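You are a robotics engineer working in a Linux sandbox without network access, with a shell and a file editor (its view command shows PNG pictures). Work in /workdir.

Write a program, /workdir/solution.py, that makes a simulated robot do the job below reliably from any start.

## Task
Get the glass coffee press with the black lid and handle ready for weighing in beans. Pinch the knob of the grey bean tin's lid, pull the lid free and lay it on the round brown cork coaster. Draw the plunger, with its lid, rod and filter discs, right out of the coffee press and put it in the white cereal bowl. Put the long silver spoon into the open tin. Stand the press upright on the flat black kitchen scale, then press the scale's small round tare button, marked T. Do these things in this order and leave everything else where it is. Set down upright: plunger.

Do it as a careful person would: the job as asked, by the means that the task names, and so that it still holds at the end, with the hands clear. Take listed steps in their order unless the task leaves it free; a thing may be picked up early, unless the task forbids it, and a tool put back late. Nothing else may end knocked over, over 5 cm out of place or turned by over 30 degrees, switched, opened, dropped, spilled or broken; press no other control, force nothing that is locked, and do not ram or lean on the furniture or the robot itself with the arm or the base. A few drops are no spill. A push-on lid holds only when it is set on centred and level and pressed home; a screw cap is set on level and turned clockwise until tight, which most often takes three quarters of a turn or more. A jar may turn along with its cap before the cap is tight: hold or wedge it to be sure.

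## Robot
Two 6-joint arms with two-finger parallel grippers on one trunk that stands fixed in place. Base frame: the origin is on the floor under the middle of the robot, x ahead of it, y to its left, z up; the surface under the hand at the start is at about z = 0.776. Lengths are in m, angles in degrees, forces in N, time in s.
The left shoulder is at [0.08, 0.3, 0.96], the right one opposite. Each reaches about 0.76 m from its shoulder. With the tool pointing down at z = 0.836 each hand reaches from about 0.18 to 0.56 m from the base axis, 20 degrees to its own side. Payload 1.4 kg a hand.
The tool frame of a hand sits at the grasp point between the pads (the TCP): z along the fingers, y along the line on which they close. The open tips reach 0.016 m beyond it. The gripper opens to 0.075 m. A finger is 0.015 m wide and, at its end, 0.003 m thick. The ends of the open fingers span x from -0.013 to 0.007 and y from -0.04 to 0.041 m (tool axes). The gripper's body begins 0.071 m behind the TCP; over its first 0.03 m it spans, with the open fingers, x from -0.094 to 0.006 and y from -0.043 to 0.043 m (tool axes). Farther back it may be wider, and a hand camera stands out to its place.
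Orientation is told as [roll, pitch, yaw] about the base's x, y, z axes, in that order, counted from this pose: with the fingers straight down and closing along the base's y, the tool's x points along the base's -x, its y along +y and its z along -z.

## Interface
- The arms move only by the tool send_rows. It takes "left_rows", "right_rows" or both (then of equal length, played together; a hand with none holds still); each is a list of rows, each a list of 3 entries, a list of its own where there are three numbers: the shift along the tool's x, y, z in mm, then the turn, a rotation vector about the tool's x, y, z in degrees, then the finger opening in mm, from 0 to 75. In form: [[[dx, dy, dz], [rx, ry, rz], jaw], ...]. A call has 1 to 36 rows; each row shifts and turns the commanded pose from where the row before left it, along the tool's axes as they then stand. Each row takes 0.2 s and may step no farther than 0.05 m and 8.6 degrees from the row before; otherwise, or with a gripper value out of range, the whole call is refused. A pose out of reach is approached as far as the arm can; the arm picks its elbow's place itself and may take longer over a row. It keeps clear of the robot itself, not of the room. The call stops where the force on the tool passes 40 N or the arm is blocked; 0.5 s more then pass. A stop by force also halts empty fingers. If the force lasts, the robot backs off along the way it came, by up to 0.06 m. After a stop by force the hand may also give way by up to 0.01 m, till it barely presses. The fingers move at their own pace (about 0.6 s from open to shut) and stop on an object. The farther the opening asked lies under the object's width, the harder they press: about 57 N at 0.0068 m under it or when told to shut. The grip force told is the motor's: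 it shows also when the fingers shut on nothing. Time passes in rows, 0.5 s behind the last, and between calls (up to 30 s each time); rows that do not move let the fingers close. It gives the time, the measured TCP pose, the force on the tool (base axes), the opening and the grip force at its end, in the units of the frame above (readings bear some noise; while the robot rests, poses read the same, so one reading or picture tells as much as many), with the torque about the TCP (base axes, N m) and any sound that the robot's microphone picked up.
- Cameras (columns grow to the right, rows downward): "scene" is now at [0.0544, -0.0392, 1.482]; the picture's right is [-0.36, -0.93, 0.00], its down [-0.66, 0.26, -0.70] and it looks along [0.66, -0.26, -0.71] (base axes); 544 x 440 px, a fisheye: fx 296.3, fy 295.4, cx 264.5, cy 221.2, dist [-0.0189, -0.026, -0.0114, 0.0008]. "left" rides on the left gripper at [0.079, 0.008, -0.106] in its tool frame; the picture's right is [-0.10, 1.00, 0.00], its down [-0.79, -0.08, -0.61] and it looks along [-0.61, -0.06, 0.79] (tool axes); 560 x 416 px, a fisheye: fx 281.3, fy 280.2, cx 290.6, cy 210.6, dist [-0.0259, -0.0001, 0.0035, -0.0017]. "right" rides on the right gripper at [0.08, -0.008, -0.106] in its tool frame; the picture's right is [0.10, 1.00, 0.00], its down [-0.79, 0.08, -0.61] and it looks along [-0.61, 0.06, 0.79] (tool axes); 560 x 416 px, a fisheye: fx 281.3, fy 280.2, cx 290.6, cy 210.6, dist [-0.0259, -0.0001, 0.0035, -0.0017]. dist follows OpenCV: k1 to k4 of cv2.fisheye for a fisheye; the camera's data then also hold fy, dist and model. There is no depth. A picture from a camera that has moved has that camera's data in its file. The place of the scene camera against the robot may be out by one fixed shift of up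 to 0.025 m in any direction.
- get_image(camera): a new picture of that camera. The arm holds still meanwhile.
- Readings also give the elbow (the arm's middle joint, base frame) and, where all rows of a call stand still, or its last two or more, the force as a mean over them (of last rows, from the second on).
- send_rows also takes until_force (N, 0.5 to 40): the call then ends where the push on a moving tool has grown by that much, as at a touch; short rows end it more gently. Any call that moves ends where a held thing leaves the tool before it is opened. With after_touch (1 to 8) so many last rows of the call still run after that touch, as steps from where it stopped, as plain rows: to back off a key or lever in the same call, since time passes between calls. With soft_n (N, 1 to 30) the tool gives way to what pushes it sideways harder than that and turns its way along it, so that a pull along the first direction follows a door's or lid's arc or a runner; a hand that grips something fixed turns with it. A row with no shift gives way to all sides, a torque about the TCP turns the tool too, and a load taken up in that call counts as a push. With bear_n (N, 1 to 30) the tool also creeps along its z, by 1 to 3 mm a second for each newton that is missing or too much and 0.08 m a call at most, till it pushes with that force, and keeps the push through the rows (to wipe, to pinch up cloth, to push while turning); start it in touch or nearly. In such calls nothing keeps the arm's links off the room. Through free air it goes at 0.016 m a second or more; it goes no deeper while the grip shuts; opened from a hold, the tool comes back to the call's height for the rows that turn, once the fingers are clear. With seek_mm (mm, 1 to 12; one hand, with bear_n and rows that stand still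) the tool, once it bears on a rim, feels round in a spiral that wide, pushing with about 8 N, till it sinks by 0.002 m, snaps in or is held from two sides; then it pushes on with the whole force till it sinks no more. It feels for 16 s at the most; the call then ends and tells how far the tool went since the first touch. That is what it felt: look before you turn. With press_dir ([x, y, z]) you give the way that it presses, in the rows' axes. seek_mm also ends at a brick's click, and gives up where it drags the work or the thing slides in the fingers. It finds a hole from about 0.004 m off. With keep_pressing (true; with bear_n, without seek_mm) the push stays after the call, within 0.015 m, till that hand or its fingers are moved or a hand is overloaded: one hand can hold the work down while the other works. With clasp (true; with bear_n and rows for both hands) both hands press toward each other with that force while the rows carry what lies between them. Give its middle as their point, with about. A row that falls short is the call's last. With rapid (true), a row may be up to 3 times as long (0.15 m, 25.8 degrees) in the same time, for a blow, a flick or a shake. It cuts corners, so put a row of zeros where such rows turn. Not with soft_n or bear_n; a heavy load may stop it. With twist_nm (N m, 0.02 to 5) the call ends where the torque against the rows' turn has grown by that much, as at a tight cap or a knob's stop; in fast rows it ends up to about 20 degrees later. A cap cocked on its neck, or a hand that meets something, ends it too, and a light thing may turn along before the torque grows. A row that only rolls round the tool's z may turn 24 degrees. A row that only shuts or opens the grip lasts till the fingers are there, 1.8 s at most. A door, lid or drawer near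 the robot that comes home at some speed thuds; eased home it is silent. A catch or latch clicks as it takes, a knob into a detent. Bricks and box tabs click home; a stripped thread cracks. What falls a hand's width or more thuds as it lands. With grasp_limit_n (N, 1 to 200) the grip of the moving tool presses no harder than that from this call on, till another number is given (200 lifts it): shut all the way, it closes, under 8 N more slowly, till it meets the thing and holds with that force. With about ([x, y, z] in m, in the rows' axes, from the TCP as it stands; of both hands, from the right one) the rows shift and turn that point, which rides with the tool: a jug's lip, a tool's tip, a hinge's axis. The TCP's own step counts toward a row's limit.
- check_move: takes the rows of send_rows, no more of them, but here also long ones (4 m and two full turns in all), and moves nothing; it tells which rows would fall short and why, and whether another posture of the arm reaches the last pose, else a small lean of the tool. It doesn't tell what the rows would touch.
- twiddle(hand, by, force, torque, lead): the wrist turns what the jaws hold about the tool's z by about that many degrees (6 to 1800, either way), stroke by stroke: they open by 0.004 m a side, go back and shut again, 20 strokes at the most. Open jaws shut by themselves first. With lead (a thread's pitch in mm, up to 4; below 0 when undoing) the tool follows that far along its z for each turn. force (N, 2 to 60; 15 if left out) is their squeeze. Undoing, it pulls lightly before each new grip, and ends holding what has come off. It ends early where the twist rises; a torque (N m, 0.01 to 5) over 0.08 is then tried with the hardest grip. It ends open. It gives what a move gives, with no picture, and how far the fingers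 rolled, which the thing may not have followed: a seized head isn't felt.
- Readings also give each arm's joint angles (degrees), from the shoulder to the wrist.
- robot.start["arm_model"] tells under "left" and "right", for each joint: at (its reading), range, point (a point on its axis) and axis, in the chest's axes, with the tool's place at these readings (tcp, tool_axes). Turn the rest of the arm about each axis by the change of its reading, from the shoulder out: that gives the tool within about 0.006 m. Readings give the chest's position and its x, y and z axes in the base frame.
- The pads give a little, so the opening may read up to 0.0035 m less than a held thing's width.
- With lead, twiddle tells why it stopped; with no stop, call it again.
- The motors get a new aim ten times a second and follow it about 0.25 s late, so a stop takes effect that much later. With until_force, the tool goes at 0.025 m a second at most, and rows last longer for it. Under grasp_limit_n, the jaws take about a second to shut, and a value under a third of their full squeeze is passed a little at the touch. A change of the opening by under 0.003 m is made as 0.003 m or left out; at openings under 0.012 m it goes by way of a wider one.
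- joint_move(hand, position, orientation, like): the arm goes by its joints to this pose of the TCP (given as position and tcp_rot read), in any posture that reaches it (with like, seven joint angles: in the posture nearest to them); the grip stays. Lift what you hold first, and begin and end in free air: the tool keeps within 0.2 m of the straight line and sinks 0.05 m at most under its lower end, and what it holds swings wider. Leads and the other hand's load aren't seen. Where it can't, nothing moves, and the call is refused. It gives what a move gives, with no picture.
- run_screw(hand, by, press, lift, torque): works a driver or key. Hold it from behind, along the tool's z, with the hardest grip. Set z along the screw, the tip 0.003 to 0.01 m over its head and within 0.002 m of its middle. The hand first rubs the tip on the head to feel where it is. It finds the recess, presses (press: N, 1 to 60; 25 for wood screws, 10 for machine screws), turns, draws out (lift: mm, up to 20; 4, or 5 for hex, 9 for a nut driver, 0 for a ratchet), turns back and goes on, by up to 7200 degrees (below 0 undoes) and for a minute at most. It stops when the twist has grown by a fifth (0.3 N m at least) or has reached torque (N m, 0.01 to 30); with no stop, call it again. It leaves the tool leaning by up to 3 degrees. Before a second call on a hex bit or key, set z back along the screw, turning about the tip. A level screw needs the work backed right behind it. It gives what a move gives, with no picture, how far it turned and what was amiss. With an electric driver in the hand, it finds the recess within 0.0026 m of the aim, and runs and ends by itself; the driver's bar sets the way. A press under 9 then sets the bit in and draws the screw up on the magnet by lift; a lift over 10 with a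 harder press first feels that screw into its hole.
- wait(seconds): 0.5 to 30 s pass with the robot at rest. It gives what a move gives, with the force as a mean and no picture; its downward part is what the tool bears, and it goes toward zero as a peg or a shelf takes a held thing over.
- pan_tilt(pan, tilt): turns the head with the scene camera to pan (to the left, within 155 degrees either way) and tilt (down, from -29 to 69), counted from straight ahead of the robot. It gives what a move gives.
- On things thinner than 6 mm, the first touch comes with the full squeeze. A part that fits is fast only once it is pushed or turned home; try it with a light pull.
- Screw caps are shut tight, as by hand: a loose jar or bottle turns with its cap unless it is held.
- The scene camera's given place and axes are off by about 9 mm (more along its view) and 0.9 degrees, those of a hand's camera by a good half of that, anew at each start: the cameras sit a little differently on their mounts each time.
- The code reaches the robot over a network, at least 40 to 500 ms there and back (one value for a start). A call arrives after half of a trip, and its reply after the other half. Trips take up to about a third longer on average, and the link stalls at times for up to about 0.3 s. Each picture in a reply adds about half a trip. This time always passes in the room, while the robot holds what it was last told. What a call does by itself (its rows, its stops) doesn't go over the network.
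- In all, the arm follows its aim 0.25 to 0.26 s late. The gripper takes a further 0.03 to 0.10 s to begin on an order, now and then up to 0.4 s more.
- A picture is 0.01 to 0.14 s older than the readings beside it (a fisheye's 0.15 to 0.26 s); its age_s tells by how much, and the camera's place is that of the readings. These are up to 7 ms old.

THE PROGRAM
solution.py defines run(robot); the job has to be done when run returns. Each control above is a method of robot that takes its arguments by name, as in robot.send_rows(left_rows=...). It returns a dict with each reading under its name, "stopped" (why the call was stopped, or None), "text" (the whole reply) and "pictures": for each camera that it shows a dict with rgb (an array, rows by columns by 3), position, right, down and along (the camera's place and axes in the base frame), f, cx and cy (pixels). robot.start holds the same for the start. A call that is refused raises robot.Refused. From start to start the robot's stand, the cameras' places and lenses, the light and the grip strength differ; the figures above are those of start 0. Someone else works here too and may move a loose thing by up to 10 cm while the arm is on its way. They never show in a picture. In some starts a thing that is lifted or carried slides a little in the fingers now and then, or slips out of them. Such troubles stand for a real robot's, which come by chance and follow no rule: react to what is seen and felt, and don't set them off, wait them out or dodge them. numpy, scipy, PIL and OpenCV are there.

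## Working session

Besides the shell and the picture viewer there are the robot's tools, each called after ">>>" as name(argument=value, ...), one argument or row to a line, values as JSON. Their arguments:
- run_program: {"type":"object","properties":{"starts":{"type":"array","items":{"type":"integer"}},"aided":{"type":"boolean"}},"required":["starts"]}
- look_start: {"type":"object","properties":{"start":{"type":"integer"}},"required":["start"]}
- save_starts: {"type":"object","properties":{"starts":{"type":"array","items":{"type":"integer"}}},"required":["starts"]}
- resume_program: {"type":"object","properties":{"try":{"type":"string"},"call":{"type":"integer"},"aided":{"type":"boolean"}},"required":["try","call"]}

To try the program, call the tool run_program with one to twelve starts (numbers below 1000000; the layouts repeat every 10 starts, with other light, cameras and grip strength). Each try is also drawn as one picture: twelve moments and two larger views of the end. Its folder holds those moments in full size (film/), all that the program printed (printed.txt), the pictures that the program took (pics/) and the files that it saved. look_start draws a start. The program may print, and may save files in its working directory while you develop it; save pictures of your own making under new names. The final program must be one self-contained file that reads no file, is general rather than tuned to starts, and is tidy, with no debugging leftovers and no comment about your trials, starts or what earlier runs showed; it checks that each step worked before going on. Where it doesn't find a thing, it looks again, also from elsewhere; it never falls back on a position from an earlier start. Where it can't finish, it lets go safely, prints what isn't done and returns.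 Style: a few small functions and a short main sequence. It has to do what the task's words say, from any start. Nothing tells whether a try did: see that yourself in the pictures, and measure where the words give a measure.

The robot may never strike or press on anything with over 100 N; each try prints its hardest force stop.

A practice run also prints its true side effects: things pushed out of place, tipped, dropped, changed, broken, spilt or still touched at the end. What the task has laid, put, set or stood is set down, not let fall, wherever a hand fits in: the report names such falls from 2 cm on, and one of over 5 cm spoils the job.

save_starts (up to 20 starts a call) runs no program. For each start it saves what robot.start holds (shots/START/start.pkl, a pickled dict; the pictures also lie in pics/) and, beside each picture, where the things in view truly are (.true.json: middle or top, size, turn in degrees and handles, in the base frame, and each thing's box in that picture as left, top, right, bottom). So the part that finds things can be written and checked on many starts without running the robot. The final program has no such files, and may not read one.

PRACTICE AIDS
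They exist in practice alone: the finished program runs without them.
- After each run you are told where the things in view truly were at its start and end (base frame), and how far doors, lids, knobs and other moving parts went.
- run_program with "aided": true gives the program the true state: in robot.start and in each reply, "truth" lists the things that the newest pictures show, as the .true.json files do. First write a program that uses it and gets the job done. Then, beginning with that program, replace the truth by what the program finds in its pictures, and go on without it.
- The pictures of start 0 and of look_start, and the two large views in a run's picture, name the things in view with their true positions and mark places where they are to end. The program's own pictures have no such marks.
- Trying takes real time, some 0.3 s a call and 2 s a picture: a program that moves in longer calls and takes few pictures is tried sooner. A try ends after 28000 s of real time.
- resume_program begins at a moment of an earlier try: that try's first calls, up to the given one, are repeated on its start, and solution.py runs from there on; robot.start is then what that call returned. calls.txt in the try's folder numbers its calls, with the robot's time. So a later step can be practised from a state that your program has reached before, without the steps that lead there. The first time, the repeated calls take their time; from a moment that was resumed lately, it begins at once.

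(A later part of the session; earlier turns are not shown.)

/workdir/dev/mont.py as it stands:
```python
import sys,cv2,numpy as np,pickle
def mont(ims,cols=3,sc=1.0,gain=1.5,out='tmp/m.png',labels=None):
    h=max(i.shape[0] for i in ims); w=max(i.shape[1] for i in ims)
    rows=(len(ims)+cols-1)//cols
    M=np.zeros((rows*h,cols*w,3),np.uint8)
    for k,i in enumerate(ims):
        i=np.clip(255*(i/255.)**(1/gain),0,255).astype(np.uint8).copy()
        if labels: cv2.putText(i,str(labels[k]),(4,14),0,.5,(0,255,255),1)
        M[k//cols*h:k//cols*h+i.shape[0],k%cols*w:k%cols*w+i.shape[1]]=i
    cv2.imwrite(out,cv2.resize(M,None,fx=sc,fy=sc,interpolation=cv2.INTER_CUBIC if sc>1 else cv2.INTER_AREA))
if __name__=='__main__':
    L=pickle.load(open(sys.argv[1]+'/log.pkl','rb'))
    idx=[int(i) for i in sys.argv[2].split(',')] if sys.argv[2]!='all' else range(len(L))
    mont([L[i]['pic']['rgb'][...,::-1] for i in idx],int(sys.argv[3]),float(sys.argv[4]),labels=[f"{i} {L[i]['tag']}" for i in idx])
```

```bash
cd /workdir && cat src/p2_vision.py
```

```text
# ---------------------------------------------------------------- pictures and outlines

def sample(image, pixels):
    return cv2.remap(image, pixels.astype(np.float32), None, cv2.INTER_LINEAR)


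def read_pose(readings, hand):
    pose = shift(*readings[hand + "_position"])
    pose[:3, :3] = Rotation.from_euler("xyz", readings[hand + "_tcp_rot"], degrees=True).as_matrix()
    return pose @ pointing(0, 0)


class View:
    """A fisheye picture with the readings that go with it."""

    def __init__(self, camera, picture, readings):
        self.camera = camera
        self.focal, self.centre = np.array([picture["f"], picture["fy"]]), np.array([picture["cx"], picture["cy"]])
        self.bend = np.r_[np.array(picture["dist"])[::-1], 1.0]
        self.opening = {hand: readings[hand + "_width"] for hand in SIDE}
        self.mount = shift(*picture["position"])
        self.mount[:3, :3] = Rotation.from_matrix(np.c_[picture["right"], picture["down"], picture["along"]]).as_matrix()
        if camera in SIDE:
            self.mount = inverse(read_pose(readings, camera)) @ self.mount
        rgb = np.asarray(picture["rgb"], np.float32)
        red, green, blue = np.moveaxis(np.log(cv2.GaussianBlur(rgb, (0, 0), 0.7) + 25), 2, 0)
        self.maps = np.dstack([(red + green + blue) / 3, red - blue, (red + blue) / 2 - green])
        grey = np.clip((self.maps[..., 0] - 3.2) * 100, 0, 255)
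        self.glint = np.tanh(abs(grey - cv2.medianBlur(np.round(grey).astype(np.uint8), 31)) / 8)
        offset = (np.dstack(np.indices(red.shape)[::-1]) - self.centre) / self.focal
        self.lit = cv2.erode((np.linalg.norm(offset, axis=2) < 1.02).astype(np.float32), np.ones((5, 5)), borderValue=0)

    def project(self, points):
        """Pixels of points given in the camera's axes."""
        radius = np.hypot(points[..., 0], points[..., 1]) + 1e-12
        angle = np.arctan2(radius, points[..., 2])
        bent = angle * np.polyval(self.bend, np.minimum(angle, 1.2) ** 2)
        return points[..., :2] * (bent / radius)[..., None] * self.focal + self.centre

    def paint(self, mask, points):
        """Clears the mask where a convex solid (camera's axes) covers the picture."""
        points = points[points[:, 2] > 0.005]
        if len(points) > 2:
            hull = points[cv2.convexHull((points[:, :2] / points[:, 2:]).astype(np.float32), returnPoints=False)[:, 0]]
            rim = np.linspace(hull, np.roll(hull, -1, 0), 6, endpoint=False, axis=1).reshape(-1, 3)
            cv2.fillPoly(mask, [np.round(self.project(rim)).astype(np.int32)], 0)


def outline(shape, eye, count):
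    """Points on a shape's outline as seen from eye, with their outward directions and tones."""
    shape = [part for part in shape if part[1] != UNSEEN]
    ahead = unit(np.mean([points.mean(0) for points, _ in shape], 0) - eye)
    across = unit(np.cross(ahead, np.eye(3)[np.argmin(abs(ahead))]))
    axes = np.c_[across, np.cross(ahead, across)]

    def flat(points):
        return (points - eye) @ axes / np.maximum((points - eye) @ ahead, 1e-3)[:, None]

    def outside(spots, hull):
        corners = flat(hull)
        sides, offsets = np.roll(corners, -1, 0) - corners, spots[:, None] - corners
        return (sides[:, 0] * offsets[..., 1] - sides[:, 1] * offsets[..., 0]).min(1) < 0

    hulls = [p[cv2.convexHull((flat(p) * 1000).astype(np.float32), returnPoints=False)[:, 0]] for p, _ in shape]
    marks = [np.r_[0, np.cumsum(np.linalg.norm(unit(np.roll(h, -1, 0) - eye) - unit(h - eye), axis=1))] for h in hulls]
    step, found = sum(mark[-1] for mark in marks) / count, []
    for i, (hull, mark) in enumerate(zip(hulls, marks)):
        along = np.arange(step / 2, mark[-1], step)
        k = np.searchsorted(mark, along) - 1
        side = (np.roll(hull, -1, 0) - hull)[k]
        points = hull[k] + side * ((along - mark[k]) / (mark[k + 1] - mark[k]))[:, None]
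        outward = unit(np.cross(side, points - eye))
        keep, spots = np.ones(len(points), bool), flat(points + outward * 0.001)
        for j, other in enumerate(hulls):
            if j < i or (j > i and shape[j][1] == shape[i][1]):
                keep &= outside(spots, other)
        found.append((points[keep], outward[keep], np.full(keep.sum(), shape[i][1])))
    return [np.concatenate(column) for column in zip(*found)]


def contrast(step, tone):
    """How clearly a step (inside less outside) looks like the edge of that tone; 1 is plain to see."""
    if tone == GREY:
        return np.hypot(step[..., 0] / 0.05, step[..., 2] / 0.02)
    return step[..., 1] / 0.06 if tone == BROWN else step[..., 0] / (0.06 if tone == LIGHT else -0.08)


def find_edges(view, clear, points, outward, tones, reach):
    """The likeliest edge within reach (px) across each outline point: pixel, normal, weight and whether in view."""
    pixels = view.project(points)
    normals = unit(view.project(points + outward * 1e-4) - pixels)
    offsets = np.arange(-reach - 1.5, reach + 1.6, 0.5)
    spots = pixels[:, None] + normals[:, None] * offsets[:, None]
    values, usable = sample(view.maps, spots), sample(clear, spots) > 0.99
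    steps, strength = values[:, :-4] - values[:, 4:], np.zeros((len(points), len(offsets) - 4))
    for tone in set(tones):
        strength[tones == tone] = np.maximum(contrast(steps[tones == tone], tone), 0)
    before, here, after = strength[:, :-2], strength[:, 1:-1], strength[:, 2:]
    peaks = here * (here >= before) * (here > after) * usable[:, :-6] * usable[:, 6:]
    best = np.arange(len(points)), np.argmax(np.tanh(peaks / 1.5) * np.exp(-(offsets[3:-3] / reach) ** 2), 1)
    nudge = (after[best] - before[best]) / np.maximum(2 * here[best] - before[best] - after[best], 1e-6)
    offset = offsets[3:-3][best[1]] + 0.25 * np.clip(nudge, -1, 1)
    seen = usable[:, len(offsets) // 2 - 3] & usable[:, len(offsets) // 2 + 3]
    return pixels + normals * offset[:, None], normals, np.tanh(peaks[best]) ** 2 * seen, seen


# ---------------------------------------------------------------- what is known of the robot and the counter

def spread(shifts, turns):
    """Standard deviations of a twist, from mm and degrees."""
    return np.r_[np.broadcast_to(shifts, 3) / 1000, np.radians(np.broadcast_to(turns, 3))]


def arm_balls(hand, q):
    """Balls (x, y, z, radius) that cover an arm with its camera, up to the fingers."""
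    upper, fore, pitch, yaw, tool = links(hand, q)
    parts = [(upper, [(0, 0, z) for z in (0, 0.07, 0.14, 0.2, 0.264)], 0.052),
             (fore, [(-0.05, 0, 0.03), (-0.04, 0, 0.09), (-0.025, 0, 0.15), (-0.012, 0, 0.2)], 0.045),
             (pitch, [(0, 0, 0), (-0.065, 0, WRIST), (0, 0, WRIST)], 0.042), (yaw, [(0, 0, 0.04)], 0.036),
             (tool, [(-0.02, 0, -0.1), (-0.068, 0, -0.1)], 0.044), (tool, [(0.088, 0, -0.122), (0.05, 0, -0.125)], 0.02)]
    return np.vstack([np.c_[apply(frame, points), np.full(len(points), radius)] for frame, points, radius in parts])


class World:
    """One Gaussian estimate of the counter's height, the robot's errors and the things' poses."""

    SLACK = spread(2.0, 0.4)

    def __init__(self, readings):
        self.slots, self.mean, self.cov = {}, np.zeros(0), np.zeros((0, 0))
        self.holder, self.base = {}, {}
        self.first = {hand: solve_joints(hand, read_pose(readings, hand)) for hand in SIDE}
        self.joints, self.last_seen = dict(self.first), dict(self.first)
        self.reset("counter", [0.012])
        self.mean[self.slots["counter"]] = 0.775
        self.reset("scene mount", spread([6, 6, 12], 0.7))
        self.reset("scene base", [0.01] * 3)
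        for hand in SIDE:
            self.reset(hand + " mount", spread([2.5, 2.5, 6], 0.35))
            self.reset(hand + " base", [0.004] * 3)
            self.reset(hand + " joints", np.radians([0.5, 0.8, 1.5, 3, 2.5, 3.5]))
            self.reset(hand + " slack", self.SLACK)

    def reset(self, name, deviations):
        if name not in self.slots:
            self.slots[name] = np.arange(len(deviations)) + len(self.mean)
            self.mean, self.cov = np.pad(self.mean, (0, len(deviations))), np.pad(self.cov, (0, len(deviations)))
        self.fade(name, 0.0, np.asarray(deviations))

    def fade(self, name, kept, deviations):
        slot = self.slots[name]
        self.mean[slot] *= kept
        self.cov[slot] *= kept
        self.cov[:, slot] *= kept
        self.loosen(name, deviations * np.sqrt(1 - kept ** 2))

    def loosen(self, name, deviations):
        self.cov[self.slots[name], self.slots[name]] += deviations ** 2

    def put(self, name, holder, seat, deviations):
        """Notes a thing's pose on what carries it: a hand, another thing or the counter."""
        self.holder[name], self.base[name] = holder, seat
        self.reset(name, deviations)

    def forget(self, name):
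        self.holder.pop(name, None)

    def known(self, name):
        return name in (*SIDE, "counter") or (name in self.holder and self.known(self.holder[name]))

    def riders(self, name):
        return [other for other, holder in self.holder.items() if holder == name]

    @property
    def things(self):
        return [name for name in self.holder if self.known(name)]

    @property
    def counter(self):
        return self.mean[self.slots["counter"][0]]

    def drift(self, hand, state):
        """Shift of the whole arm; the joints' errors leave the fingertips in place in the first posture."""
        q = self.first[hand]
        moved = links(hand, q + state[self.slots[hand + " joints"]])[-1] - links(hand, q)[-1]
        return state[self.slots[hand + " base"]] - moved[:3, 3]

    def seat(self, name, state=None):
        return self.base[name] @ from_twist((self.mean if state is None else state)[self.slots[name]])

    def pose(self, name, state=None):
        """Pose of the base, the counter, a hand's tool or a thing."""
        state = self.mean if state is None else state
        if name in SIDE:
            tool = links(name, self.joints[name] + state[self.slots[name + " joints"]])[-1]
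            return shift(*self.drift(name, state)) @ tool @ from_twist(state[self.slots[name + " slack"]])
        if name in SHAPES:
            return self.pose(self.holder[name], state) @ self.seat(name, state)
        return shift(z=state[self.slots[name][0]]) if name == "counter" else shift()

    def joints_for(self, hand, pose):
        """The joint readings at which the tool truly has this pose."""
        pose = shift(*-self.drift(hand, self.mean)) @ pose @ from_twist(-self.mean[self.slots[hand + " slack"]])
        return solve_joints(hand, pose) - self.mean[self.slots[hand + " joints"]]

    def in_camera(self, view, names, state):
        stand = self.pose(view.camera, state) if view.camera in SIDE else shift(*state[self.slots["scene base"]])
        camera = inverse(stand @ view.mount @ from_twist(state[self.slots[view.camera + " mount"]]))
        return [camera @ self.pose(name, state) for name in names]

    def clear_mask(self, view, name=None):
        """Where neither the robot nor another thing hides this thing's outline (without one: the counter)."""
        mask = view.lit.copy()
        if name in SIDE:
            return mask
        names = ["base", *SIDE, *self.things]
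        poses = dict(zip(names, self.in_camera(view, names, self.mean)))
        ball = lathe([(700, -700), (1000, 0), (700, 700)])[::4]
        for hand in SIDE:
            for points, _ in gripper(view.opening[hand]):
                view.paint(mask, apply(poses[hand], points))
            if hand != view.camera:
                for *centre, radius in arm_balls(hand, self.joints[hand]):
                    view.paint(mask, apply(poses["base"], centre) + ball * radius)
        for other in set(self.things) - {name}:
            in_front = name in (None, self.holder[other]) or (
                other != self.holder[name] and np.linalg.norm(poses[other][:3, 3]) < np.linalg.norm(poses[name][:3, 3]))
            for points, tone in SHAPES[other]:
                if (in_front and tone != UNSEEN) or (name and tone == DARK and name in ("press", "plunger", "scale")):
                    view.paint(mask, apply(poses[other], points))
        return cv2.erode(mask, np.ones((5, 5)))

    def contour(self, view, name, pose):
        eye = inverse(pose)[:3, 3]
        if name not in SIDE:
            return outline(SHAPES[name], eye, 70 + 25 * len(SHAPES[name]))
        points, outward, tones = outline(gripper(view.opening[name])[:4], eye, 300)
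        near_tip = (points[:, 2] > -0.042) & (points[:, 0] > -0.048)
        return points[near_tip], outward[near_tip], tones[near_tip]

    def slopes(self, view, names):
        """How each thing's pose in the camera changes with the state."""
        slopes = np.zeros((len(names), 6, len(self.mean)))
        back = [inverse(pose) for pose in self.in_camera(view, names, self.mean)]
        owners = {view.camera, "counter", *names, *(self.holder.get(name) for name in names)}
        for i in np.concatenate([slot for name, slot in self.slots.items() if name.split()[0] in owners]):
            state = self.mean.copy()
            state[i] += 1e-5
            for k, pose in enumerate(self.in_camera(view, names, state)):
                slopes[k, :, i] = (pose @ back[k])[[0, 1, 2, 2, 0, 1], [3, 3, 3, 1, 2, 0]] / 1e-5
        return slopes

    def align(self, view, masks, slopes, state, reaches):
        """Pulls the outlines onto the edges. Gives the state, its covariance and for each thing
        its matched points, its points in view and the matched share of its weakest tone."""
        names = list(masks)
        contours = [self.contour(view, name, pose) for name, pose in zip(names, self.in_camera(view, names, state))]
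        for reach in reaches:
            info, pull, scores = np.zeros_like(self.cov), np.zeros(len(state)), {}
            for name, pose, (points, outward, tones) in zip(names, self.in_camera(view, names, state), contours):
                points = apply(pose, points)
                edges, normals, weights, seen = find_edges(view, masks[name], points, outward @ pose[:3, :3].T, tones, reach)
                misses = ((view.project(points[:, None] + 1e-5 * np.eye(4, 3)) - edges[:, None]) * normals[:, None]).sum(2)
                miss, gradient = misses[:, 3], (misses[:, :3] - misses[:, 3:]) / 1e-5
                rows = np.c_[gradient, np.cross(points, gradient)] @ slopes[name]
                hits = weights * np.exp(-(miss / 1.5) ** 2)
                weakest = min((hits[tones == tone].sum() + 2) / (seen[tones == tone].sum() + 2) for tone in set(tones))
                scores[name] = hits.sum(), seen.sum(), weakest
                weights = weights / (1 + (miss / (0.6 * reach)) ** 2) ** 2 / (0.6 * reach) ** 2
                info += rows.T @ (rows * weights[:, None])
                pull += rows.T @ (weights * (rows @ (state - self.mean) - miss))
            cov = np.linalg.solve(np.eye(len(state)) + self.cov @ info, self.cov)
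            state = self.mean + cov @ pull
        return state, (cov + cov.T) / 2, scores

    def fit(self, view, names):
        """The best alignment of these things from several guesses, as many as the doubt about them calls for."""
        masks = {name: self.clear_mask(view, name) for name in names}
        slopes = dict(zip(names, self.slopes(view, names)))
        doubt = 0.0
        for name, pose in zip(names, self.in_camera(view, names, self.mean)):
            sway = slopes[name][:3] + np.cross(slopes[name][3:].T, pose[:3, 3]).T
            doubt = max(doubt, np.sqrt(np.trace(sway @ self.cov @ sway.T)) / np.linalg.norm(pose[:3, 3]) * view.focal[0])
        guesses = np.random.default_rng(0).multivariate_normal(self.mean, self.cov, int(min(doubt, 20)), check_valid="ignore")
        reaches = [reach for reach in (20, 14, 14, 10, 10, 7, 7, 5, 4, 3) if reach <= max(1.5 * doubt, 7)]
        tries = [self.align(view, masks, slopes, guess, reaches) for guess in (self.mean, *guesses)]
        firmness = np.linalg.pinv(self.cov, rcond=1e-12, hermitian=True)

        def merit(result):
            change = result[0] - self.mean
            return sum(score[0] for score in result[2].values()) - 0.5 * change @ firmness @ change

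        return self.align(view, masks, slopes, max(tries, key=merit)[0], (4, 3, 3))

    def observe(self, view, names):
        """Takes in those of the named things that match the picture, and tells which these are."""
        while names:
            state, cov, scores = self.fit(view, names)
            good = [name for name, (hits, seen, weakest) in scores.items() if hits > max(12, 0.45 * seen) and weakest > 0.3]
            if good == names:
                self.mean, self.cov = state, cov
                break
            names = good
        return names

    def in_view(self, view):
        """Things of which enough of the outline should show in the picture."""
        names = [name for name in self.things if name != "spoon"]
        shown = []
        for name, pose in zip(names, self.in_camera(view, names, self.mean)):
            if pose[2, 3] > 0:
                pixels = view.project(apply(pose, self.contour(view, name, pose)[0]))
                if sample(self.clear_mask(view, name), pixels[None]).mean() > 0.25:
                    shown.append(name)
        return shown

    def age(self, hand):
        """The arm's small errors change with its posture."""
        self.fade(hand + " slack", np.exp(-np.linalg.norm(self.joints[hand] - self.last_seen[hand]) - 0.03), self.SLACK)
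        self.last_seen[hand] = self.joints[hand]
```

```bash
cd /workdir && cat src/p3_search.py src/p4_plan.py
```

```text
# ---------------------------------------------------------------- searching the counter

def square(half, step):
    """Level offsets on a grid."""
    ticks = np.arange(-half, half + step / 2, step)
    return np.array(list(itertools.product(ticks, ticks, [0.0])))


class Search:
    """Scores many poses of one thing in one picture, as a start for the fit of its outline."""

    def __init__(self, world, view, name):
        self.view, self.name = view, name
        self.camera = world.in_camera(view, ["base"], world.mean)[0]
        hidden = np.where(world.clear_mask(view, name if world.known(name) else None) > 0, 0, np.nan).astype(np.float32)
        self.image = view.glint + hidden if name == "spoon" else view.maps + hidden[..., None]
        self.shape = [(apply(world.seat(rider), points), tone) for rider in world.riders(name) if rider != "spoon"
                      for points, tone in SHAPES[rider]] + SHAPES[name]

    def probe(self, pose, offsets, points):
        """The picture's values at the thing's points (columns), for each offset of its pose (rows)."""
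        points = apply(self.camera @ pose, points) + (offsets @ self.camera[:3, :3].T)[:, None]
        return sample(self.image, self.view.project(points.astype(np.float32)))

    def outline_score(self, pose, offsets, rough):
        points, outward, tones = outline(self.shape, inverse(self.camera @ pose)[:3, 3], 40 + 10 * len(self.shape))
        inside, outside = (self.probe(pose, offsets, points + way * outward * (0.007 if rough else 0.004)) for way in (-1, 1))
        steps, clutter, scores = inside - outside, outside - np.roll(outside, 1, 1), []
        for tone in set(tones):
            edge, noise = (np.tanh(contrast(values[:, tones == tone], tone) / 3) for values in (steps, clutter))
            scores.append(np.nan_to_num(edge - 0.5 * abs(noise)).mean(1))
        return np.mean(scores, 0)

    def glint_score(self, pose, offsets, rough):
        """The mirroring spoon has no outline: it shows as glints on its bowl and handle, with none around them."""
        def glints(points):
            return np.nan_to_num(self.probe(pose, offsets, points), nan=0.15).mean(1)

        bowl = (glints(lathe([(8, 4), (16, 6), (24, 9)], x=64, widen=0.65)[::6])
                - 2 * glints(lathe([(44, 0)], x=64, widen=0.8)[2::4]))
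        if rough:
            return bowl
        along = np.linspace(-0.09, 0.03, 16)
        spine = np.c_[along, 0 * along, np.interp(along, [-0.07, 0.02], [0.002, 0.016])]
        handle = sum(weight * glints(spine + [0, y, 0]) for y, weight in ((-0.015, -0.6), (-0.003, 0.5), (0.003, 0.5), (0.015, -0.6)))
        return np.sqrt(np.maximum(bowl, 0) * np.maximum(handle, 0))

    def best(self, poses, offsets, rough, count):
        """The best (score, pose) pairs among these poses at these offsets, each at a place of its own."""
        score = self.glint_score if self.name == "spoon" else self.outline_score
        scores = np.array([score(pose, offsets, rough) for pose in poses])
        places, found = np.array(poses)[:, None, :3, 3] + offsets, []
        for _ in range(count):
            i, k = np.unravel_index(np.argmax(scores), scores.shape)
            found.append((scores[i, k], shift(*offsets[k]) @ poses[i]))
            scores[np.linalg.norm(places - places[i, k], axis=2) < 0.04] = -1
        return found

    def polish(self, pose, turns, half=0.012):
        pivot = shift(*apply(pose, [0.064 if self.name == "spoon" else 0, 0, 0]))
        poses = [pivot @ spin(2, turn) @ inverse(pivot) @ pose for turn in np.radians(turns)]
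        return self.best(poses, square(half, 0.003), False, 1)[0]

    def everywhere(self, stance, rough_turns, fine_turns):
        """Likely (score, pose) pairs within the arms' reach."""
        tiles = [tile for tile in square(1.0, 0.2) + stance[2, 3] * UP
                 if min(np.linalg.norm(tile - shoulder(hand)) for hand in SIDE) < 0.95
                 and unit(apply(self.camera, tile))[2] > 0.5]
        poses = [shift(*tile[:2]) @ spin(2, turn) @ stance for tile in tiles for turn in np.radians(rough_turns)]
        return [self.polish(pose, fine_turns) for _, pose in self.best(poses, square(0.095, 0.01), True, 8)]


SEATED = spread(1.0, 0.3)
NESTS = {"lid": ("tin", shift(z=0.115)), "plunger": ("press", shift(z=0.215))}
FOOT = {"lid": 0.039, "plunger": 0.193}
TURNS = {"press": ([0], range(0, 360, 8)), "scale": (range(0, 360, 12), range(-8, 9, 2)), "spoon": ([0, 60, 120], range(0, 360, 3))}


def sliding(name, distance):
    """Doubt about a thing that may have slid by some mm on what it stands on."""
    return spread([distance, distance, 0.05], [0.01, 0.01, distance / 2 if name in TURNS else 0.01])


def locate(world, view, name):
    """Looks for a thing all over the counter, and notes it if it is found."""
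    stance = shift(z=world.counter + FOOT.get(name, 0))
    found = Search(world, view, name).everywhere(stance, *TURNS.get(name, ([0], [0])))
    others = [world.pose(other) for other in world.things]
    near = [(score, pose) for score, pose in found if min((gap(pose, other)[0] for other in others), default=0) < 0.45]
    for score, pose in sorted(near, key=lambda pair: -pair[0])[:2]:
        if score > (0.12 if name == "spoon" else 0.3):
            world.put(name, "counter", shift(z=-world.counter) @ pose, sliding(name, 15))
            if name == "spoon" or name in world.observe(view, [name, *(set(world.riders(name)) - {"spoon"})]):
                return
            world.forget(name)


def follow_spoon(world, view):
    """Refines the place of the lying spoon, and tells whether it is still there."""
    score, pose = Search(world, view, "spoon").polish(world.pose("spoon"), np.arange(-12, 12.1, 1.5), 0.021)
    if score > 0.12:
        world.put("spoon", "counter", shift(z=-world.counter) @ pose, sliding("spoon", 3))
    return score > 0.12


# ---------------------------------------------------------------- planning

STANDOFF = 0.045


def cylinder(points):
    """The upright cylinder (x, y, radius, bottom, top) around some points."""
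    low, high = points.min(0), points.max(0)
    middle = (low + high)[:2] / 2
    return [*middle, np.linalg.norm(points[:, :2] - middle, axis=1).max(), low[2], high[2]]


class Space:
    """Where one arm can go, past the counter and all things but the spared ones."""

    def __init__(self, world, hand, opening, spared=()):
        self.world, self.hand = world, hand
        self.offsets, self.drift = world.mean[world.slots[hand + " joints"]], world.drift(hand, world.mean)
        held = world.riders(hand)
        self.cylinders = np.array([[0, 0, 9, 0, world.counter]] + [
            cylinder(apply(world.pose(name), points))
            for name in set(world.things) - {*held, *spared} for points, _ in SHAPES[name]])
        fingers = [(a + b) / 2 for points, _ in gripper(opening / 1000)[:4]
                   for a, b in itertools.combinations_with_replacement(points, 2)]
        self.points = np.vstack(fingers + [apply(world.seat(name), points[::4]) for name in held for points, _ in SHAPES[name]])

    def clearance(self, q):
        points = apply(links(self.hand, q + self.offsets)[-1], self.points)
        balls = np.vstack([arm_balls(self.hand, q + self.offsets) + [0, 0, 0, 0.006], np.pad(points, ((0, 0), (0, 1)))])
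        centres = balls[:, None, :3] + self.drift
        beside = np.linalg.norm(centres[..., :2] - self.cylinders[:, :2], axis=2) - self.cylinders[:, 2]
        beyond = np.maximum(self.cylinders[:, 3] - centres[..., 2], centres[..., 2] - self.cylinders[:, 4])
        distances = np.where(np.minimum(beside, beyond) > 0, np.hypot(beside, beyond), np.maximum(beside, beyond))
        return (distances - balls[:, 3:]).min()

    def cost(self, poses):
        """How awkward the worst of these tool poses is; infinite if one can't be taken."""
        worst = 0.0
        for pose in poses:
            q = solve_joints(self.hand, shift(*-self.drift) @ pose) - self.offsets
            room = np.minimum(q - JOINT_MIN, JOINT_MAX - q).min()
            if room < 0 or (clearance := self.clearance(q)) < -0.001:
                return np.inf
            worst = max(worst, 3 * np.exp(-room / 0.15) + np.exp(-clearance / 0.01) + 0.6 * np.cos(q[4]) ** 2 + 0.1 * q[5] ** 2)
        return worst

    def route(self, start, goal):
        """The shortest joint path that keeps clear, by way of raised postures if need be."""
        def detours(q):
            pose = links(self.hand, q)[-1]
            raised = [solve_joints(self.hand, shift(z=height) @ pose) for height in (0.04, 0.08, 0.14, 0.22)]
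            leaning = [q - np.radians([0, angle, 0, 0, 0, 0]) for angle in (8, 16, 30)]
            return [q, *np.clip(raised + leaning, JOINT_MIN, JOINT_MAX)]

        paths = sorted(([start, a, b, goal] for a in detours(start) for b in detours(goal)),
                       key=lambda path: np.linalg.norm(np.diff(path, axis=0), axis=1).sum())
        at_ends = min(self.clearance(start), self.clearance(goal)) - 0.002
        for needed, path in itertools.product((0.025, 0.008), paths):
            steps = [q for a, b in zip(path, path[1:]) for q in np.linspace(a, b, int(np.ceil(abs(b - a).max() / 0.05)) + 1)[1:]]
            if all(self.clearance(q) > min(needed, at_ends) for q in steps):
                return path[1:]
        raise Trouble(f"no free way for the {self.hand} arm")


@dataclass
class Chore:
    """Moving one thing to its place."""
    thing: str
    place: str
    grips: list      # (cost, the tool's pose on the thing)
    seats: list      # (cost, the thing's pose on its place)
    opening: int     # mm, before and after the grip
    widths: tuple    # least and most opening (m) of a good grip
    rise: float      # lift that frees the thing
    hover: float     # height from which it is lowered
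    weight: float    # N
    leeway: float    # how far from its seat it may end


def backed(pose, distance=STANDOFF):
    return pose @ shift(z=-distance)


def best_seat(space, chore, grip):
    """The easiest way to set the thing down with this grip: (cost, seat)."""
    place, options = space.world.pose(chore.place), []
    for cost, seat in chore.seats:
        tool = place @ seat @ grip
        options.append((cost + space.cost([tool, shift(z=chore.hover) @ tool, backed(tool)]), seat))
    return min(options, key=lambda option: option[0])


def best_grip(world, chore, failed):
    """The hand and grip that suit both picking up and setting down, unlike those that have failed."""
    options, least, best = [], np.inf, None
    for hand in SIDE:
        space = Space(world, hand, 1000 * chore.widths[0], [chore.thing, world.holder[chore.thing], chore.place])
        for cost, grip in chore.grips:
            tool = world.pose(chore.thing) @ grip
            cost += sum(0.5 for other, old in failed if other == hand and gap(old, grip)[1] < 15)
            options.append((cost + space.cost([tool, backed(tool), shift(z=chore.rise) @ tool]), space, grip))
    for cost, space, grip in sorted(options, key=lambda option: option[0]):
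        if cost < least - 0.3 and (total := cost + best_seat(space, chore, grip)[0]) < least:
            least, best = total, (space.hand, grip)
    if best is None:
        raise Trouble(f"no arm reaches both the {chore.thing} and the {chore.place}")
    return best
```

```bash
cd /workdir && cat src/p5_rig.py src/p6_job.py
```

```text
# ---------------------------------------------------------------- moving and looking

STIFFNESS = np.array([80, 80, 80, 10.5, 10.5, 10.5])  # N m for each radian that a joint gives way
FRICTION = np.radians([0.22, 0.6, 0.45, 0.55, 0.35, 0.35])  # how far a joint trails its aim
SLOW, STEADY, BRISK = 0.007, 0.018, 0.035  # m a row
PARKINGS = np.radians([[-50, -14, 98, 66, 90, 0], [10, -45, 100, 85, 90, 0], [-110, -14, 98, 66, 90, 0]])


class Rig:
    """Drives the robot in true poses, making up for its soft joints."""

    def __init__(self, robot):
        self.robot, self.readings, self.world = robot, robot.start, World(robot.start)
        self.aim = dict(self.world.joints)
        self.jaw = dict.fromkeys(SIDE, 75)
        self.load = dict.fromkeys(SIDE, (0.0, np.zeros(3)))

    def call(self, control, **arguments):
        try:
            self.readings = getattr(self.robot, control)(**arguments)
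        except self.robot.Refused as refusal:
            raise Trouble(f"{control} was refused: {refusal}") from refusal
        self.world.joints = {hand: solve_joints(hand, read_pose(self.readings, hand)) for hand in SIDE}

    def sag(self, hand, q):
        """What has to be added to the joints' aims for them to bear the hand's load."""
        weight, point = self.load[hand]
        heights = np.array([apply(links(hand, q + step)[-1], point)[2] for step in 1e-5 * np.eye(7, 6)])
        return weight * (heights[:6] - heights[6]) / 1e-5 / STIFFNESS

    def play(self, hand, aims, rest=0):
        """Sends one row for each of these joint aims, and then some rows that stand still."""
        aims = [self.aim[hand], *np.clip(aims, JOINT_MIN - np.radians([0, 0, 5, 0, 0, 0]), JOINT_MAX)]
        poses = [links(hand, q)[-1] for q in aims + aims[-1:] * rest]
        twists = [to_twist(inverse(a) @ b) for a, b in zip(poses, poses[1:])]
        rows = [[(1000 * twist[:3]).tolist(), np.degrees(twist[3:]).tolist(), self.jaw[hand]] for twist in twists]
        for first in range(0, len(rows), 36):
            self.call("send_rows", **{hand + "_rows": rows[first:first + 36]})
            stop = self.readings["stopped"] or next((key for key in self.readings if "out of reach" in key), None)
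            if stop:
                self.aim[hand] = self.world.joints[hand] + self.sag(hand, self.world.joints[hand])
                raise Trouble(stop)
        self.aim[hand] = aims[-1]

    def follow(self, hand, path, pace):
        """Goes along a joint path, with the aims ahead of it by the friction and the sag."""
        q, aims = self.world.joints[hand], []
        lead = np.clip(self.aim[hand] - self.sag(hand, q) - q, -2.5 * FRICTION, 2.5 * FRICTION)
        for goal in path:
            marks = [links(hand, mark)[-1] for mark in np.linspace(q, goal, 9)]
            count = 8 * np.max([np.divide(gap(a, b), (pace, 6.0)) for a, b in zip(marks, marks[1:])])
            for step in np.diff(np.linspace(q, goal, int(np.ceil(count - 0.01)) + 1), axis=0):
                q, lead = q + step, lead + np.clip(FRICTION * np.sign(step) - lead, -2 * abs(step), 2 * abs(step))
                aims.append(q + lead + self.sag(hand, q))
        if aims:
            self.play(hand, [(self.aim[hand] + aims[0]) / 2, *aims], rest=1)

    def nudge(self, hand, change):
        count = int(abs(change).max() / 0.025) + 2
        self.play(hand, np.linspace(self.aim[hand], self.aim[hand] + change, count)[1:], rest=1)

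    def move(self, hand, pose, pace=SLOW):
        """Moves the tool in a straight line."""
        path = [self.world.joints_for(hand, mark) for mark in line(self.world.pose(hand), pose, 0.9 * pace)]
        self.follow(hand, path, pace)

    def settle(self, hand, pose):
        """Corrects what is left of the way to a pose in free air."""
        for _ in range(3):
            if gap(self.world.pose(hand), pose)[0] > 0.003:
                self.nudge(hand, np.clip(self.world.joints_for(hand, pose) - self.world.joints[hand], -0.03, 0.03))

    def bear(self, hand, weight, point=None):
        """Takes up a weight (N; below zero it presses down) at a point of the tool's frame."""
        q = self.world.joints[hand]
        before = self.sag(hand, q)
        self.load[hand] = weight, self.load[hand][1] if point is None else point
        self.nudge(hand, self.sag(hand, q) - before)

    def set_jaw(self, hand, opening):
        self.jaw[hand] = opening
        self.play(hand, [self.aim[hand]], rest=3)
        return self.readings[hand + "_width"]

    def travel(self, hand, goal):
        route = Space(self.world, hand, self.jaw[hand]).route(self.world.joints[hand], goal)
        self.follow(hand, route, STEADY if self.world.riders(hand) else BRISK)

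    def swing(self, hand, posture):
        """Folds an empty arm up, high over the counter, and only then turns it to a folded posture."""
        if abs(self.world.joints[hand] - posture).max() > 0.05:
            self.travel(hand, np.r_[self.world.joints[hand][0], posture[1:]])
            pose = links(hand, posture)[-1]
            angles = Rotation.from_matrix((pose @ inverse(pointing(0, 0)))[:3, :3]).as_euler("xyz", degrees=True)
            self.call("joint_move", hand=hand, position=pose[:3, 3].tolist(), orientation=angles.tolist(),
                      like=np.insert(np.degrees(posture), 2, 0).tolist())
            self.aim[hand] = posture

    def reach(self, hand, pose):
        """Takes the tool to a pose by any free way."""
        goal = np.clip(self.world.joints_for(hand, pose), JOINT_MIN, JOINT_MAX)
        if not self.world.riders(hand) and abs(goal[0] - self.world.joints[hand][0]) > 0.4:
            self.swing(hand, np.r_[goal[0], PARKINGS[0][1:]])
        self.travel(hand, goal)

    def picture(self, camera):
        return View(camera, self.robot.get_image(camera=camera)["pictures"][camera], self.readings)

    def look(self, camera, wanted):
        """Refines all that a camera shows. Gives the view, and for each wanted thing in it whether it is in place."""
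        world, view = self.world, self.picture(camera)
        if camera in SIDE:
            world.age(camera)
            if self.jaw[camera]:
                world.observe(view, [camera])
        shown = world.in_view(view)
        seen = world.observe(view, shown)
        for name in wanted:
            if name in shown and name not in seen:
                world.loosen(name, sliding(name, 8))
                seen = seen + world.observe(view, [name])
        return view, {name: name in seen for name in wanted if name in shown}


# ---------------------------------------------------------------- the job

SOLIDS = ("press", "scale", "tin", "coaster", "bowl")
HEADINGS = range(0, 360, 15)
BUTTON = np.array([0.055, -0.086, 0.020])
FINGERTIP = np.array([0.003, 0.0, 0.0165])


def all_round(seat, step=10):
    return [spin(2, np.radians(turn)) @ seat for turn in range(0, 360, step)]


def spoon_grip(pitch, lean):
    """Across the raised middle of the handle, with the fingertips just off the counter."""
    grip = shift(-0.012, 0, 0.013) @ spin(0, np.radians(lean)) @ pointing(180, pitch) @ shift(0.001)
    lowest = min(apply(grip, points)[:, 2].min() for points, _ in gripper(0.009)[:4])
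    return backed(grip, (lowest - 0.001) / grip[2, 2])


LID = Chore("lid", "coaster",
            grips=[(abs(tilt - 25) / 60, pointing(heading, tilt) @ shift(0.0015, 0, -0.007))
                   for heading in HEADINGS for tilt in range(15, 70, 10)],
            seats=[(0, seat) for seat in all_round(shift(z=0.006 + FOOT["lid"]))],
            opening=50, widths=(0.015, 0.026), rise=0.045, hover=0.03, weight=0.7, leeway=0.025)
PLUNGER = Chore("plunger", "bowl",
                grips=[(abs(tilt - 55) / 60, pointing(heading, tilt) @ shift(0.004))
                       for heading in HEADINGS for tilt in range(35, 100, 10)],
                seats=[(0, seat) for seat in all_round(shift(z=0.0145 + FOOT["plunger"]))],
                opening=60, widths=(0.023, 0.035), rise=0.178, hover=0.075, weight=1.3, leeway=0.035)
SPOON = Chore("spoon", "tin",
              grips=[((pitch / 30) ** 2 + (lean / 30) ** 2, spoon_grip(pitch, lean))
                     for pitch in range(-20, 21, 10) for lean in range(-50, 51, 5)],
              seats=[(abs(roll) / 100, seat) for roll in (-30, 0, 30) for seat in all_round(
                  shift(0.028, 0, 0.012) @ spin(1, np.radians(59)) @ spin(0, np.radians(roll)) @ shift(-0.094, 0, -0.008), 15)],
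              opening=32, widths=(0.0012, 0.016), rise=0.03, hover=0.11, weight=0.3, leeway=0.03)
PRESS = Chore("press", "scale",
              grips=[(cost, shift(0.097, 0, height) @ pointing(heading, tilt) @ shift(z=0.002))
                     for heading in (-90, 90) for cost, tilt, height in ((0, 72, 0.083), (0.3, 80, 0.098))],
              seats=[(short * 60 + (abs(turn + 60) < 45), shift(0, 0.018 - short, 0.018) @ spin(2, np.radians(turn)))
                     for short in (0, 0.01, 0.02) for turn in range(-180, 180, 10)],
              opening=44, widths=(0.009, 0.022), rise=0.045, hover=0.025, weight=4.1, leeway=0.02)


def survey(rig, wanted):
    """Makes sure where these things are, from other sides and with the arms elsewhere if need be."""
    world = rig.world
    for parking, glance in itertools.product(PARKINGS, (0, 50, -50)):
        for hand in SIDE:
            if not world.riders(hand):
                rig.swing(hand, parking)
        x, y, _ = sum((world.pose(name)[:3, 3] for name in world.things), np.array([0.01, 0, 0]))
        rig.call("pan_tilt", pan=float(np.clip(np.degrees(np.arctan2(y, x)) + glance, -150, 150)), tilt=52)
        view, in_place = rig.look("scene", [name for name in SOLIDS if world.holder.get(name) == "counter"])
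        for name in wanted:
            if not in_place.get(name, True):
                world.forget(name)
        for name in wanted:
            if name not in world.holder:
                locate(world, view, name)
        if all(map(world.known, wanted)):
            return
    raise Trouble("can't find the " + " or the ".join(name for name in wanted if not world.known(name)))


def confirm(rig, cameras, name):
    """Looks at a thing again, and gives it up if it isn't where it was."""
    world, verdicts = rig.world, []
    for camera in cameras:
        view, in_place = rig.look(camera, [name])
        verdicts += [follow_spoon(world, view)] if name == "spoon" else in_place.values()
    if verdicts and not any(verdicts):
        world.forget(name)
        raise Trouble(f"the {name} isn't where it was")


def close_in(rig, hand, name, grip):
    """Nears a tool pose on a thing, looking at the thing on the way."""
    world = rig.world
    stand = name if world.holder[name] == "counter" else world.holder[name]
    space = Space(world, hand, rig.jaw[hand])
    far = [distance for distance in (0.13, 0.1, 0.075) if space.cost([backed(world.pose(name) @ grip, distance)]) < 3]
    for distance in (*far[:1], STANDOFF):
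        rig.reach(hand, backed(world.pose(name) @ grip, distance))
        world.loosen(stand, sliding(stand, 2))
        confirm(rig, [hand], stand)


def let_go(rig, hand, opening):
    """Takes the strain off the arm, opens the fingers and backs away."""
    rig.load[hand] = 0.0, np.zeros(3)
    rig.nudge(hand, rig.world.joints[hand] - rig.aim[hand])
    rig.set_jaw(hand, opening)
    rig.move(hand, backed(rig.world.pose(hand)))


def pick_up(rig, chore, failed):
    world, name = rig.world, chore.thing
    hand, grip = best_grip(world, chore, failed)
    failed.append((hand, grip))
    rig.jaw[hand] = chore.opening
    close_in(rig, hand, name, grip)
    tool = world.pose(name) @ grip
    rig.move(hand, tool)
    rig.settle(hand, tool)
    if not chore.widths[0] < rig.set_jaw(hand, 0) < chore.widths[1]:
        let_go(rig, hand, chore.opening)
        raise Trouble(f"missed the {name}")
    tool = world.pose(hand)
    world.put(name, hand, inverse(tool) @ world.pose(name), spread(2, 1.5))
    rig.bear(hand, chore.weight, world.seat(name)[:3, 3])
    rig.move(hand, shift(z=chore.rise) @ tool)
    rig.look(hand, [name])


def set_down(rig, chore):
    world, name = rig.world, chore.thing
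    hand = world.holder[name]
    cost, seat = best_seat(Space(world, hand, 0, [chore.place]), chore, inverse(world.seat(name)))
    if cost == np.inf:
        raise Trouble(f"the {chore.place} is out of reach")

    def above(height):
        return shift(z=height) @ world.pose(chore.place) @ seat @ inverse(world.seat(name))

    rig.reach(hand, above(chore.hover))
    world.loosen(name, spread(2, 1.5))
    confirm(rig, [hand, "scene"], chore.place)
    rig.move(hand, above(0.012))
    rig.settle(hand, above(0.012))
    rig.move(hand, above(-0.003))
    rig.bear(hand, 0.0)
    world.put(name, chore.place, seat, spread([4, 4, 1], [1, 1, 3]))
    let_go(rig, hand, chore.opening)
    rig.look(hand, [name])


def transfer(rig, chore, failed):
    survey(rig, [*SOLIDS, chore.thing] if not rig.world.things else [chore.thing, chore.place] + [name for name in SOLIDS if not rig.world.known(name)])
    if rig.world.holder[chore.thing] not in SIDE:
        pick_up(rig, chore, failed)
    set_down(rig, chore)


def tare(rig, chore, failed):
    world = rig.world
    survey(rig, ["scale"])
    spaces = {hand: Space(world, hand, 0, ["scale"]) for hand in SIDE}
    touches = [(abs(tilt - 30) / 60, shift(*BUTTON) @ pointing(heading, tilt) @ shift(*-FINGERTIP))
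               for heading in HEADINGS for tilt in range(15, 56, 5)]
    scale = world.pose("scale")
    cost, hand, touch = min(((cost + spaces[hand].cost([scale @ touch, backed(scale @ touch)]), hand, touch)
                             for hand in SIDE for cost, touch in touches), key=lambda option: option[0])
    if cost == np.inf:
        raise Trouble("the tare button is out of reach")
    rig.jaw[hand] = 0
    close_in(rig, hand, "scale", touch)
    for force in (3, 7):
        tool = world.pose("scale") @ touch
        rig.move(hand, shift(z=0.01) @ tool)
        rig.settle(hand, shift(z=0.01) @ tool)
        rig.move(hand, shift(z=-0.003) @ tool)
        rig.bear(hand, -force, FINGERTIP)
        rig.picture(hand)
        rig.bear(hand, 0.0)
        rig.move(hand, shift(z=0.01) @ backed(tool))
        rig.look(hand, ["scale"])


def run(robot):
    rig = Rig(robot)
    for name, (holder, seat) in NESTS.items():
        rig.world.put(name, holder, seat, SEATED)
    for hand in SIDE:
        rig.move(hand, shift(z=0.15) @ rig.world.pose(hand) @ spin(1, -0.2), BRISK)
    for step, chore in ((transfer, LID), (transfer, PLUNGER), (transfer, SPOON), (transfer, PRESS), (tare, None)):
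        failed = []
        for _ in range(3):
            try:
                step(rig, chore, failed)
                break
            except Trouble as trouble:
                print("TROUBLE", trouble)
        else:
            return
    survey(rig, [])
```

```bash
cd /workdir && cat dev/debug.py dev/lib.py dev/pics.py dev/t9.py
```

```text
# ================= development layer (not part of the final program)
import sys, pickle, time, traceback
np.set_printoptions(suppress=True,linewidth=200)
_REPLAY=False; _LOG=[]; _TRUTH={}; _SC={}; _NP=[0]; _R=[None]
_TN=dict(tin='bean tin',coaster='coaster',bowl='cereal bowl',scale='kitchen scale',spoon='spoon',lid='lid',plunger='plunger',press='coffee press')
_TP=dict(tin=[0,0,.045],coaster=[0,0,.003],bowl=[0,0,.034],scale=[0,0,.009],spoon=[0,0,.008],lid=[0,0,-.017],plunger=[0,0,-.092],press=[.027,0,.0865])
def _err(w,n):
    t=_TRUTH.get(_TN[n])
    if not t or not w.known(n): return ''
    P=w.pose(n); e=np.round((apply(P,_TP[n])-t['centre'])*1000).astype(int)
    y=' y%d'%((np.degrees(np.arctan2(P[1,0],P[0,0]))-t['yaw']+180)%360-180) if n in TURNS else ''
    tl=' t%.0f/%d'%(tilt_of(P),t.get('tilt',0)) if tilt_of(P)>1.5 or t.get('tilt',0)>1 else ''
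    return '(%d,%d,%d%s%s)'%(*e,y,tl)
class _Spy:
    def __init__(s,robot):
        s.r=robot; s.Refused=robot.Refused; s.start=robot.start; s.note('start',{},s.start)
    def note(s,c,a,r):
        for x in r.get('truth') or []: _TRUTH[x['name']]=x
        _LOG.append((c,a,r,dict(_TRUTH)))
        if c=='get_image': _NP[0]+=1
        ex={k:v for k,v in r.items() if k=='heard' or 'reach' in k or (k=='stopped' and v)}
        if ex: print('    !!',len(_LOG)-1,ex)
    def __getattr__(s,c):
        def f(**a):
            r=getattr(s.r,c)(**a); s.note(c,a,r); return r
        return f
def _wrap(owner,name,after,before=None):
    old=owner[name] if isinstance(owner,dict) else getattr(owner,name)
    def f(*a,**k):
        if before: before(*a,**k)
        r=old(*a,**k); after(r,*a,**k); return r
    if isinstance(owner,dict): owner[name]=f
    else: setattr(owner,name,f)
def _fmt(w): return ' '.join(f'{k}:{a/max(b,1):.2f}/{b}'+(f'w{c:.2f}' if c<.45 else '')+(_err(w,k) if k in _TN else '') for k,(a,b,c) in _SC.items())
def _show(tag):
    def f(r,s,h,pose=None,*a,**k):
        w=s.world; R=s.readings; P=w.pose(h)
        e='err %s %.1f'%(np.round((P-pose)[:3,3]*1000).astype(int),gap(P,pose)[1]) if np.shape(pose)==(4,4) else pose
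        print('    .',tag,len(_LOG)-1,h[0],R['time_s'],e,'lag',np.round(np.degrees(w.joints[h]-s.aim[h]),1),'Fz',R[h+'_force'][2],'w',R[h+'_width'],'q',np.round(np.degrees(w.joints[h])).astype(int))
    return f
_wrap(World,'fit',lambda r,*a:_SC.update(r[2]))
_wrap(Rig,'look',lambda r,s,c,*a:print('  look',_NP[0]-1,c,_fmt(s.world),'MISSING' if False in r[1].values() else ''),lambda *a:_SC.clear())
for _n in ('move','settle','reach','bear','set_jaw'): _wrap(Rig,_n,_show(_n))
_wrap(Search,'everywhere',lambda r,s,*a:print('    search',s.name,[(round(float(x),2),np.round(p[:2,3],2).tolist()) for x,p in sorted(r,key=lambda x:-x[0])[:3]]))
_wrap(Search,'polish',lambda r,*a:_R.__setitem__(0,r))
_G=globals()
_wrap(_G,'locate',lambda r,w,v,n,*a:print('  locate',n,w.known(n),_fmt(w),_err(w,n) if n=='spoon' else ''),lambda *a:_SC.clear())
_wrap(_G,'follow_spoon',lambda r,w,v:print('  spoon %.2f'%_R[0][0],_err(w,'spoon')))
_wrap(_G,'best_grip',lambda r,w,c,f:print('GRIP',c.thing,r[0],'z',np.round(r[1][:3,2],2),'cpu %.0f'%time.process_time()))
_wrap(_G,'let_go',lambda r,s,*a:print('  released',*[n+_err(s.world,n) for n in s.world.things]))
_run=run
def run(robot):
    out=sys.stdout
    if not _REPLAY: sys.stdout=open('out.txt','w',buffering=1)
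    try: _run(_Spy(robot))
    except Exception: print(traceback.format_exc())
    finally:
        print('END cpu %.0f'%time.process_time()); sys.stdout=out
        if not _REPLAY: pickle.dump(_LOG,open('log.pkl','wb'))
import sys,pickle,glob,time,json
sys.path.insert(0,'/workdir/dev')
from mont import mont
LAST={}
def DEBUG(view,scores): LAST.update(scores)
for f in sorted(glob.glob('/workdir/src/p*.py')): exec(compile(open(f).read(),f,'exec'))
np.set_printoptions(suppress=True,linewidth=200)
TRUE=dict(press='plunger',tin='bean tin',coaster='coaster',bowl='cereal bowl',scale='kitchen scale',spoon='spoon')
def truepose(T,m):
    z=[T[k]['foot_top_z'][0] for k in ('bean tin','coaster','cereal bowl','kitchen scale') if k in T][0]
    t=T[TRUE[m]]; return shift(*t['centre'][:2],z)@spin(2,np.radians(t['yaw']))
def overlay(w,v,rgb):
    im=rgb[...,::-1].copy(); names=w.things+([v.camera] if v.camera in SIDE else [])
    for n,P in zip(names,w.in_camera(v,names,w.mean)):
        for u,vv in v.project(apply(P,w.contour(v,n,P)[0])):
            if 0<=u<im.shape[1]-1 and 0<=vv<im.shape[0]-1: im[int(round(vv)),int(round(u))]=(0,255,0)
    return im
def fmt(sc): return ' '.join(f'{k}:{a/max(b,1):.2f}/{b}' for k,(a,b,*_) in sc.items())
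def shot(s):
    st=pickle.load(open(f'shots/{s}/start.pkl','rb')); th={}
    for f in glob.glob(f'shots/{s}/pics/*.true.json'):
        for t in json.load(open(f))['things']: th[t['name']]=t
    return st,th
import sys,pickle
sys.path.insert(0,'/workdir/dev')
from mont import mont
L=[(a['camera'],r) for c,a,r,t in pickle.load(open(sys.argv[1]+'/log.pkl','rb')) if c=='get_image']
idx=[int(i) for i in sys.argv[2].split(',')] if sys.argv[2]!='all' else range(len(L))
mont([L[i][1]['pictures'][L[i][0]]['rgb'][...,::-1] for i in idx],int(sys.argv[3]),float(sys.argv[4]),labels=[f"{i} {L[i][0]}" for i in idx])
from lib import *
TURNS=dict(coaster=([0],[0]),press=([0],range(0,360,8)),scale=(range(0,360,12),range(-8,9,2)),tin=([0],[0]),bowl=([0],[0]),spoon=([0,60,120],range(0,360,3)))
for s in range(int(sys.argv[1]),int(sys.argv[2])):
    st,T=shot(s); w=World(st); v=View('scene',st['pictures']['scene'],st)
    w.put('lid','tin',shift(z=.115),spread(.3,.1)); w.put('plunger','press',shift(z=.215),spread(1,.3))
    out=[]
    for m,(a,b) in TURNS.items():
        if TRUE[m] not in T: continue
        P=truepose(T,m); t=time.time(); S=Search(w,v,m)
        pts=np.vstack([p for p,_ in S.shape]); vis=sample(w.clear_mask(v),v.project(apply(S.camera@P,pts))[None]).mean()
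        if vis<.6: out.append(f'{m} hid'); continue
        c=S.everywhere(shift(z=w.counter),a,b)
        ok=[gap(P,p)[0]<.055 and (len(b)==1 or gap(P,p)[1]<15) for _,p in c]
        g=max([x for x,o in zip(c,ok) if o],key=lambda x:x[0],default=(0,None)); f=max([x for x,o in zip(c,ok) if not o],key=lambda x:x[0])
        out.append(f'{m} {g[0]:.2f}/{f[0]:.2f}'+('!!%s'%np.round((f[1]-P)[:2,3],2) if f[0]>g[0] else '')+(' %.1fs'%(time.time()-t) if s%30==0 else ''))
        if g[1] is not None and m!='spoon': w.put(m,'counter',shift(z=-w.counter)@g[1],spread([5,5,.1],[.01,.01,3]))
    print(s,' | '.join(out),flush=True)
```

```bash
cd /workdir && ls runs/ runs/012_start3 runs/012_start3/pics | head -80; cat dev/mont.py; cat runs/012_start3/out.txt | grep -v '^    \.' | cut -c1-220
```

```text
runs/:
004_start0
005_start0
005_start3
005_start7
006_start0
007_start0
008_start0
008_start3
009_start3
010_start3
011_start3
012_start3
012_start5
013_start5

runs/012_start3:
calls.txt
film
film.png
pics
printed.txt
solution.py

runs/012_start3/pics:
000_left.json
000_left.png
000_right.json
000_right.png
000_scene.json
000_scene.png
010_scene.json
010_scene.png
015_left.json
015_left.png
018_left.json
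018_left.png
024_left.json
024_left.png
027_left.json
027_left.png
028_scene.json
028_scene.png
036_left.json
036_left.png
041_scene.json
041_scene.png
046_right.json
046_right.png
048_right.json
048_right.png
055_right.json
055_right.png
058_right.json
058_right.png
059_scene.json
059_scene.png
068_right.json
068_right.png
073_scene.json
073_scene.png
075_scene.json
075_scene.png
077_scene.json
077_scene.png
import sys,cv2,numpy as np,pickle
def mont(ims,cols=3,sc=1.0,gain=1.5,out='tmp/m.png',labels=None):
    h=max(i.shape[0] for i in ims); w=max(i.shape[1] for i in ims)
    rows=(len(ims)+cols-1)//cols
    M=np.zeros((rows*h,cols*w,3),np.uint8)
    for k,i in enumerate(ims):
        i=np.clip(255*(i/255.)**(1/gain),0,255).astype(np.uint8).copy()
        if labels: cv2.putText(i,str(labels[k]),(4,14),0,.5,(0,255,255),1)
        M[k//cols*h:k//cols*h+i.shape[0],k%cols*w:k%cols*w+i.shape[1]]=i
    cv2.imwrite(out,cv2.resize(M,None,fx=sc,fy=sc,interpolation=cv2.INTER_CUBIC if sc>1 else cv2.INTER_AREA))
if __name__=='__main__':
    L=pickle.load(open(sys.argv[1]+'/log.pkl','rb'))
    idx=[int(i) for i in sys.argv[2].split(',')] if sys.argv[2]!='all' else range(len(L))
    mont([L[i]['pic']['rgb'][...,::-1] for i in idx],int(sys.argv[3]),float(sys.argv[4]),labels=[f"{i} {L[i]['tag']}" for i in idx])cat: runs/012_start3/out.txt: No such file or directory
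```

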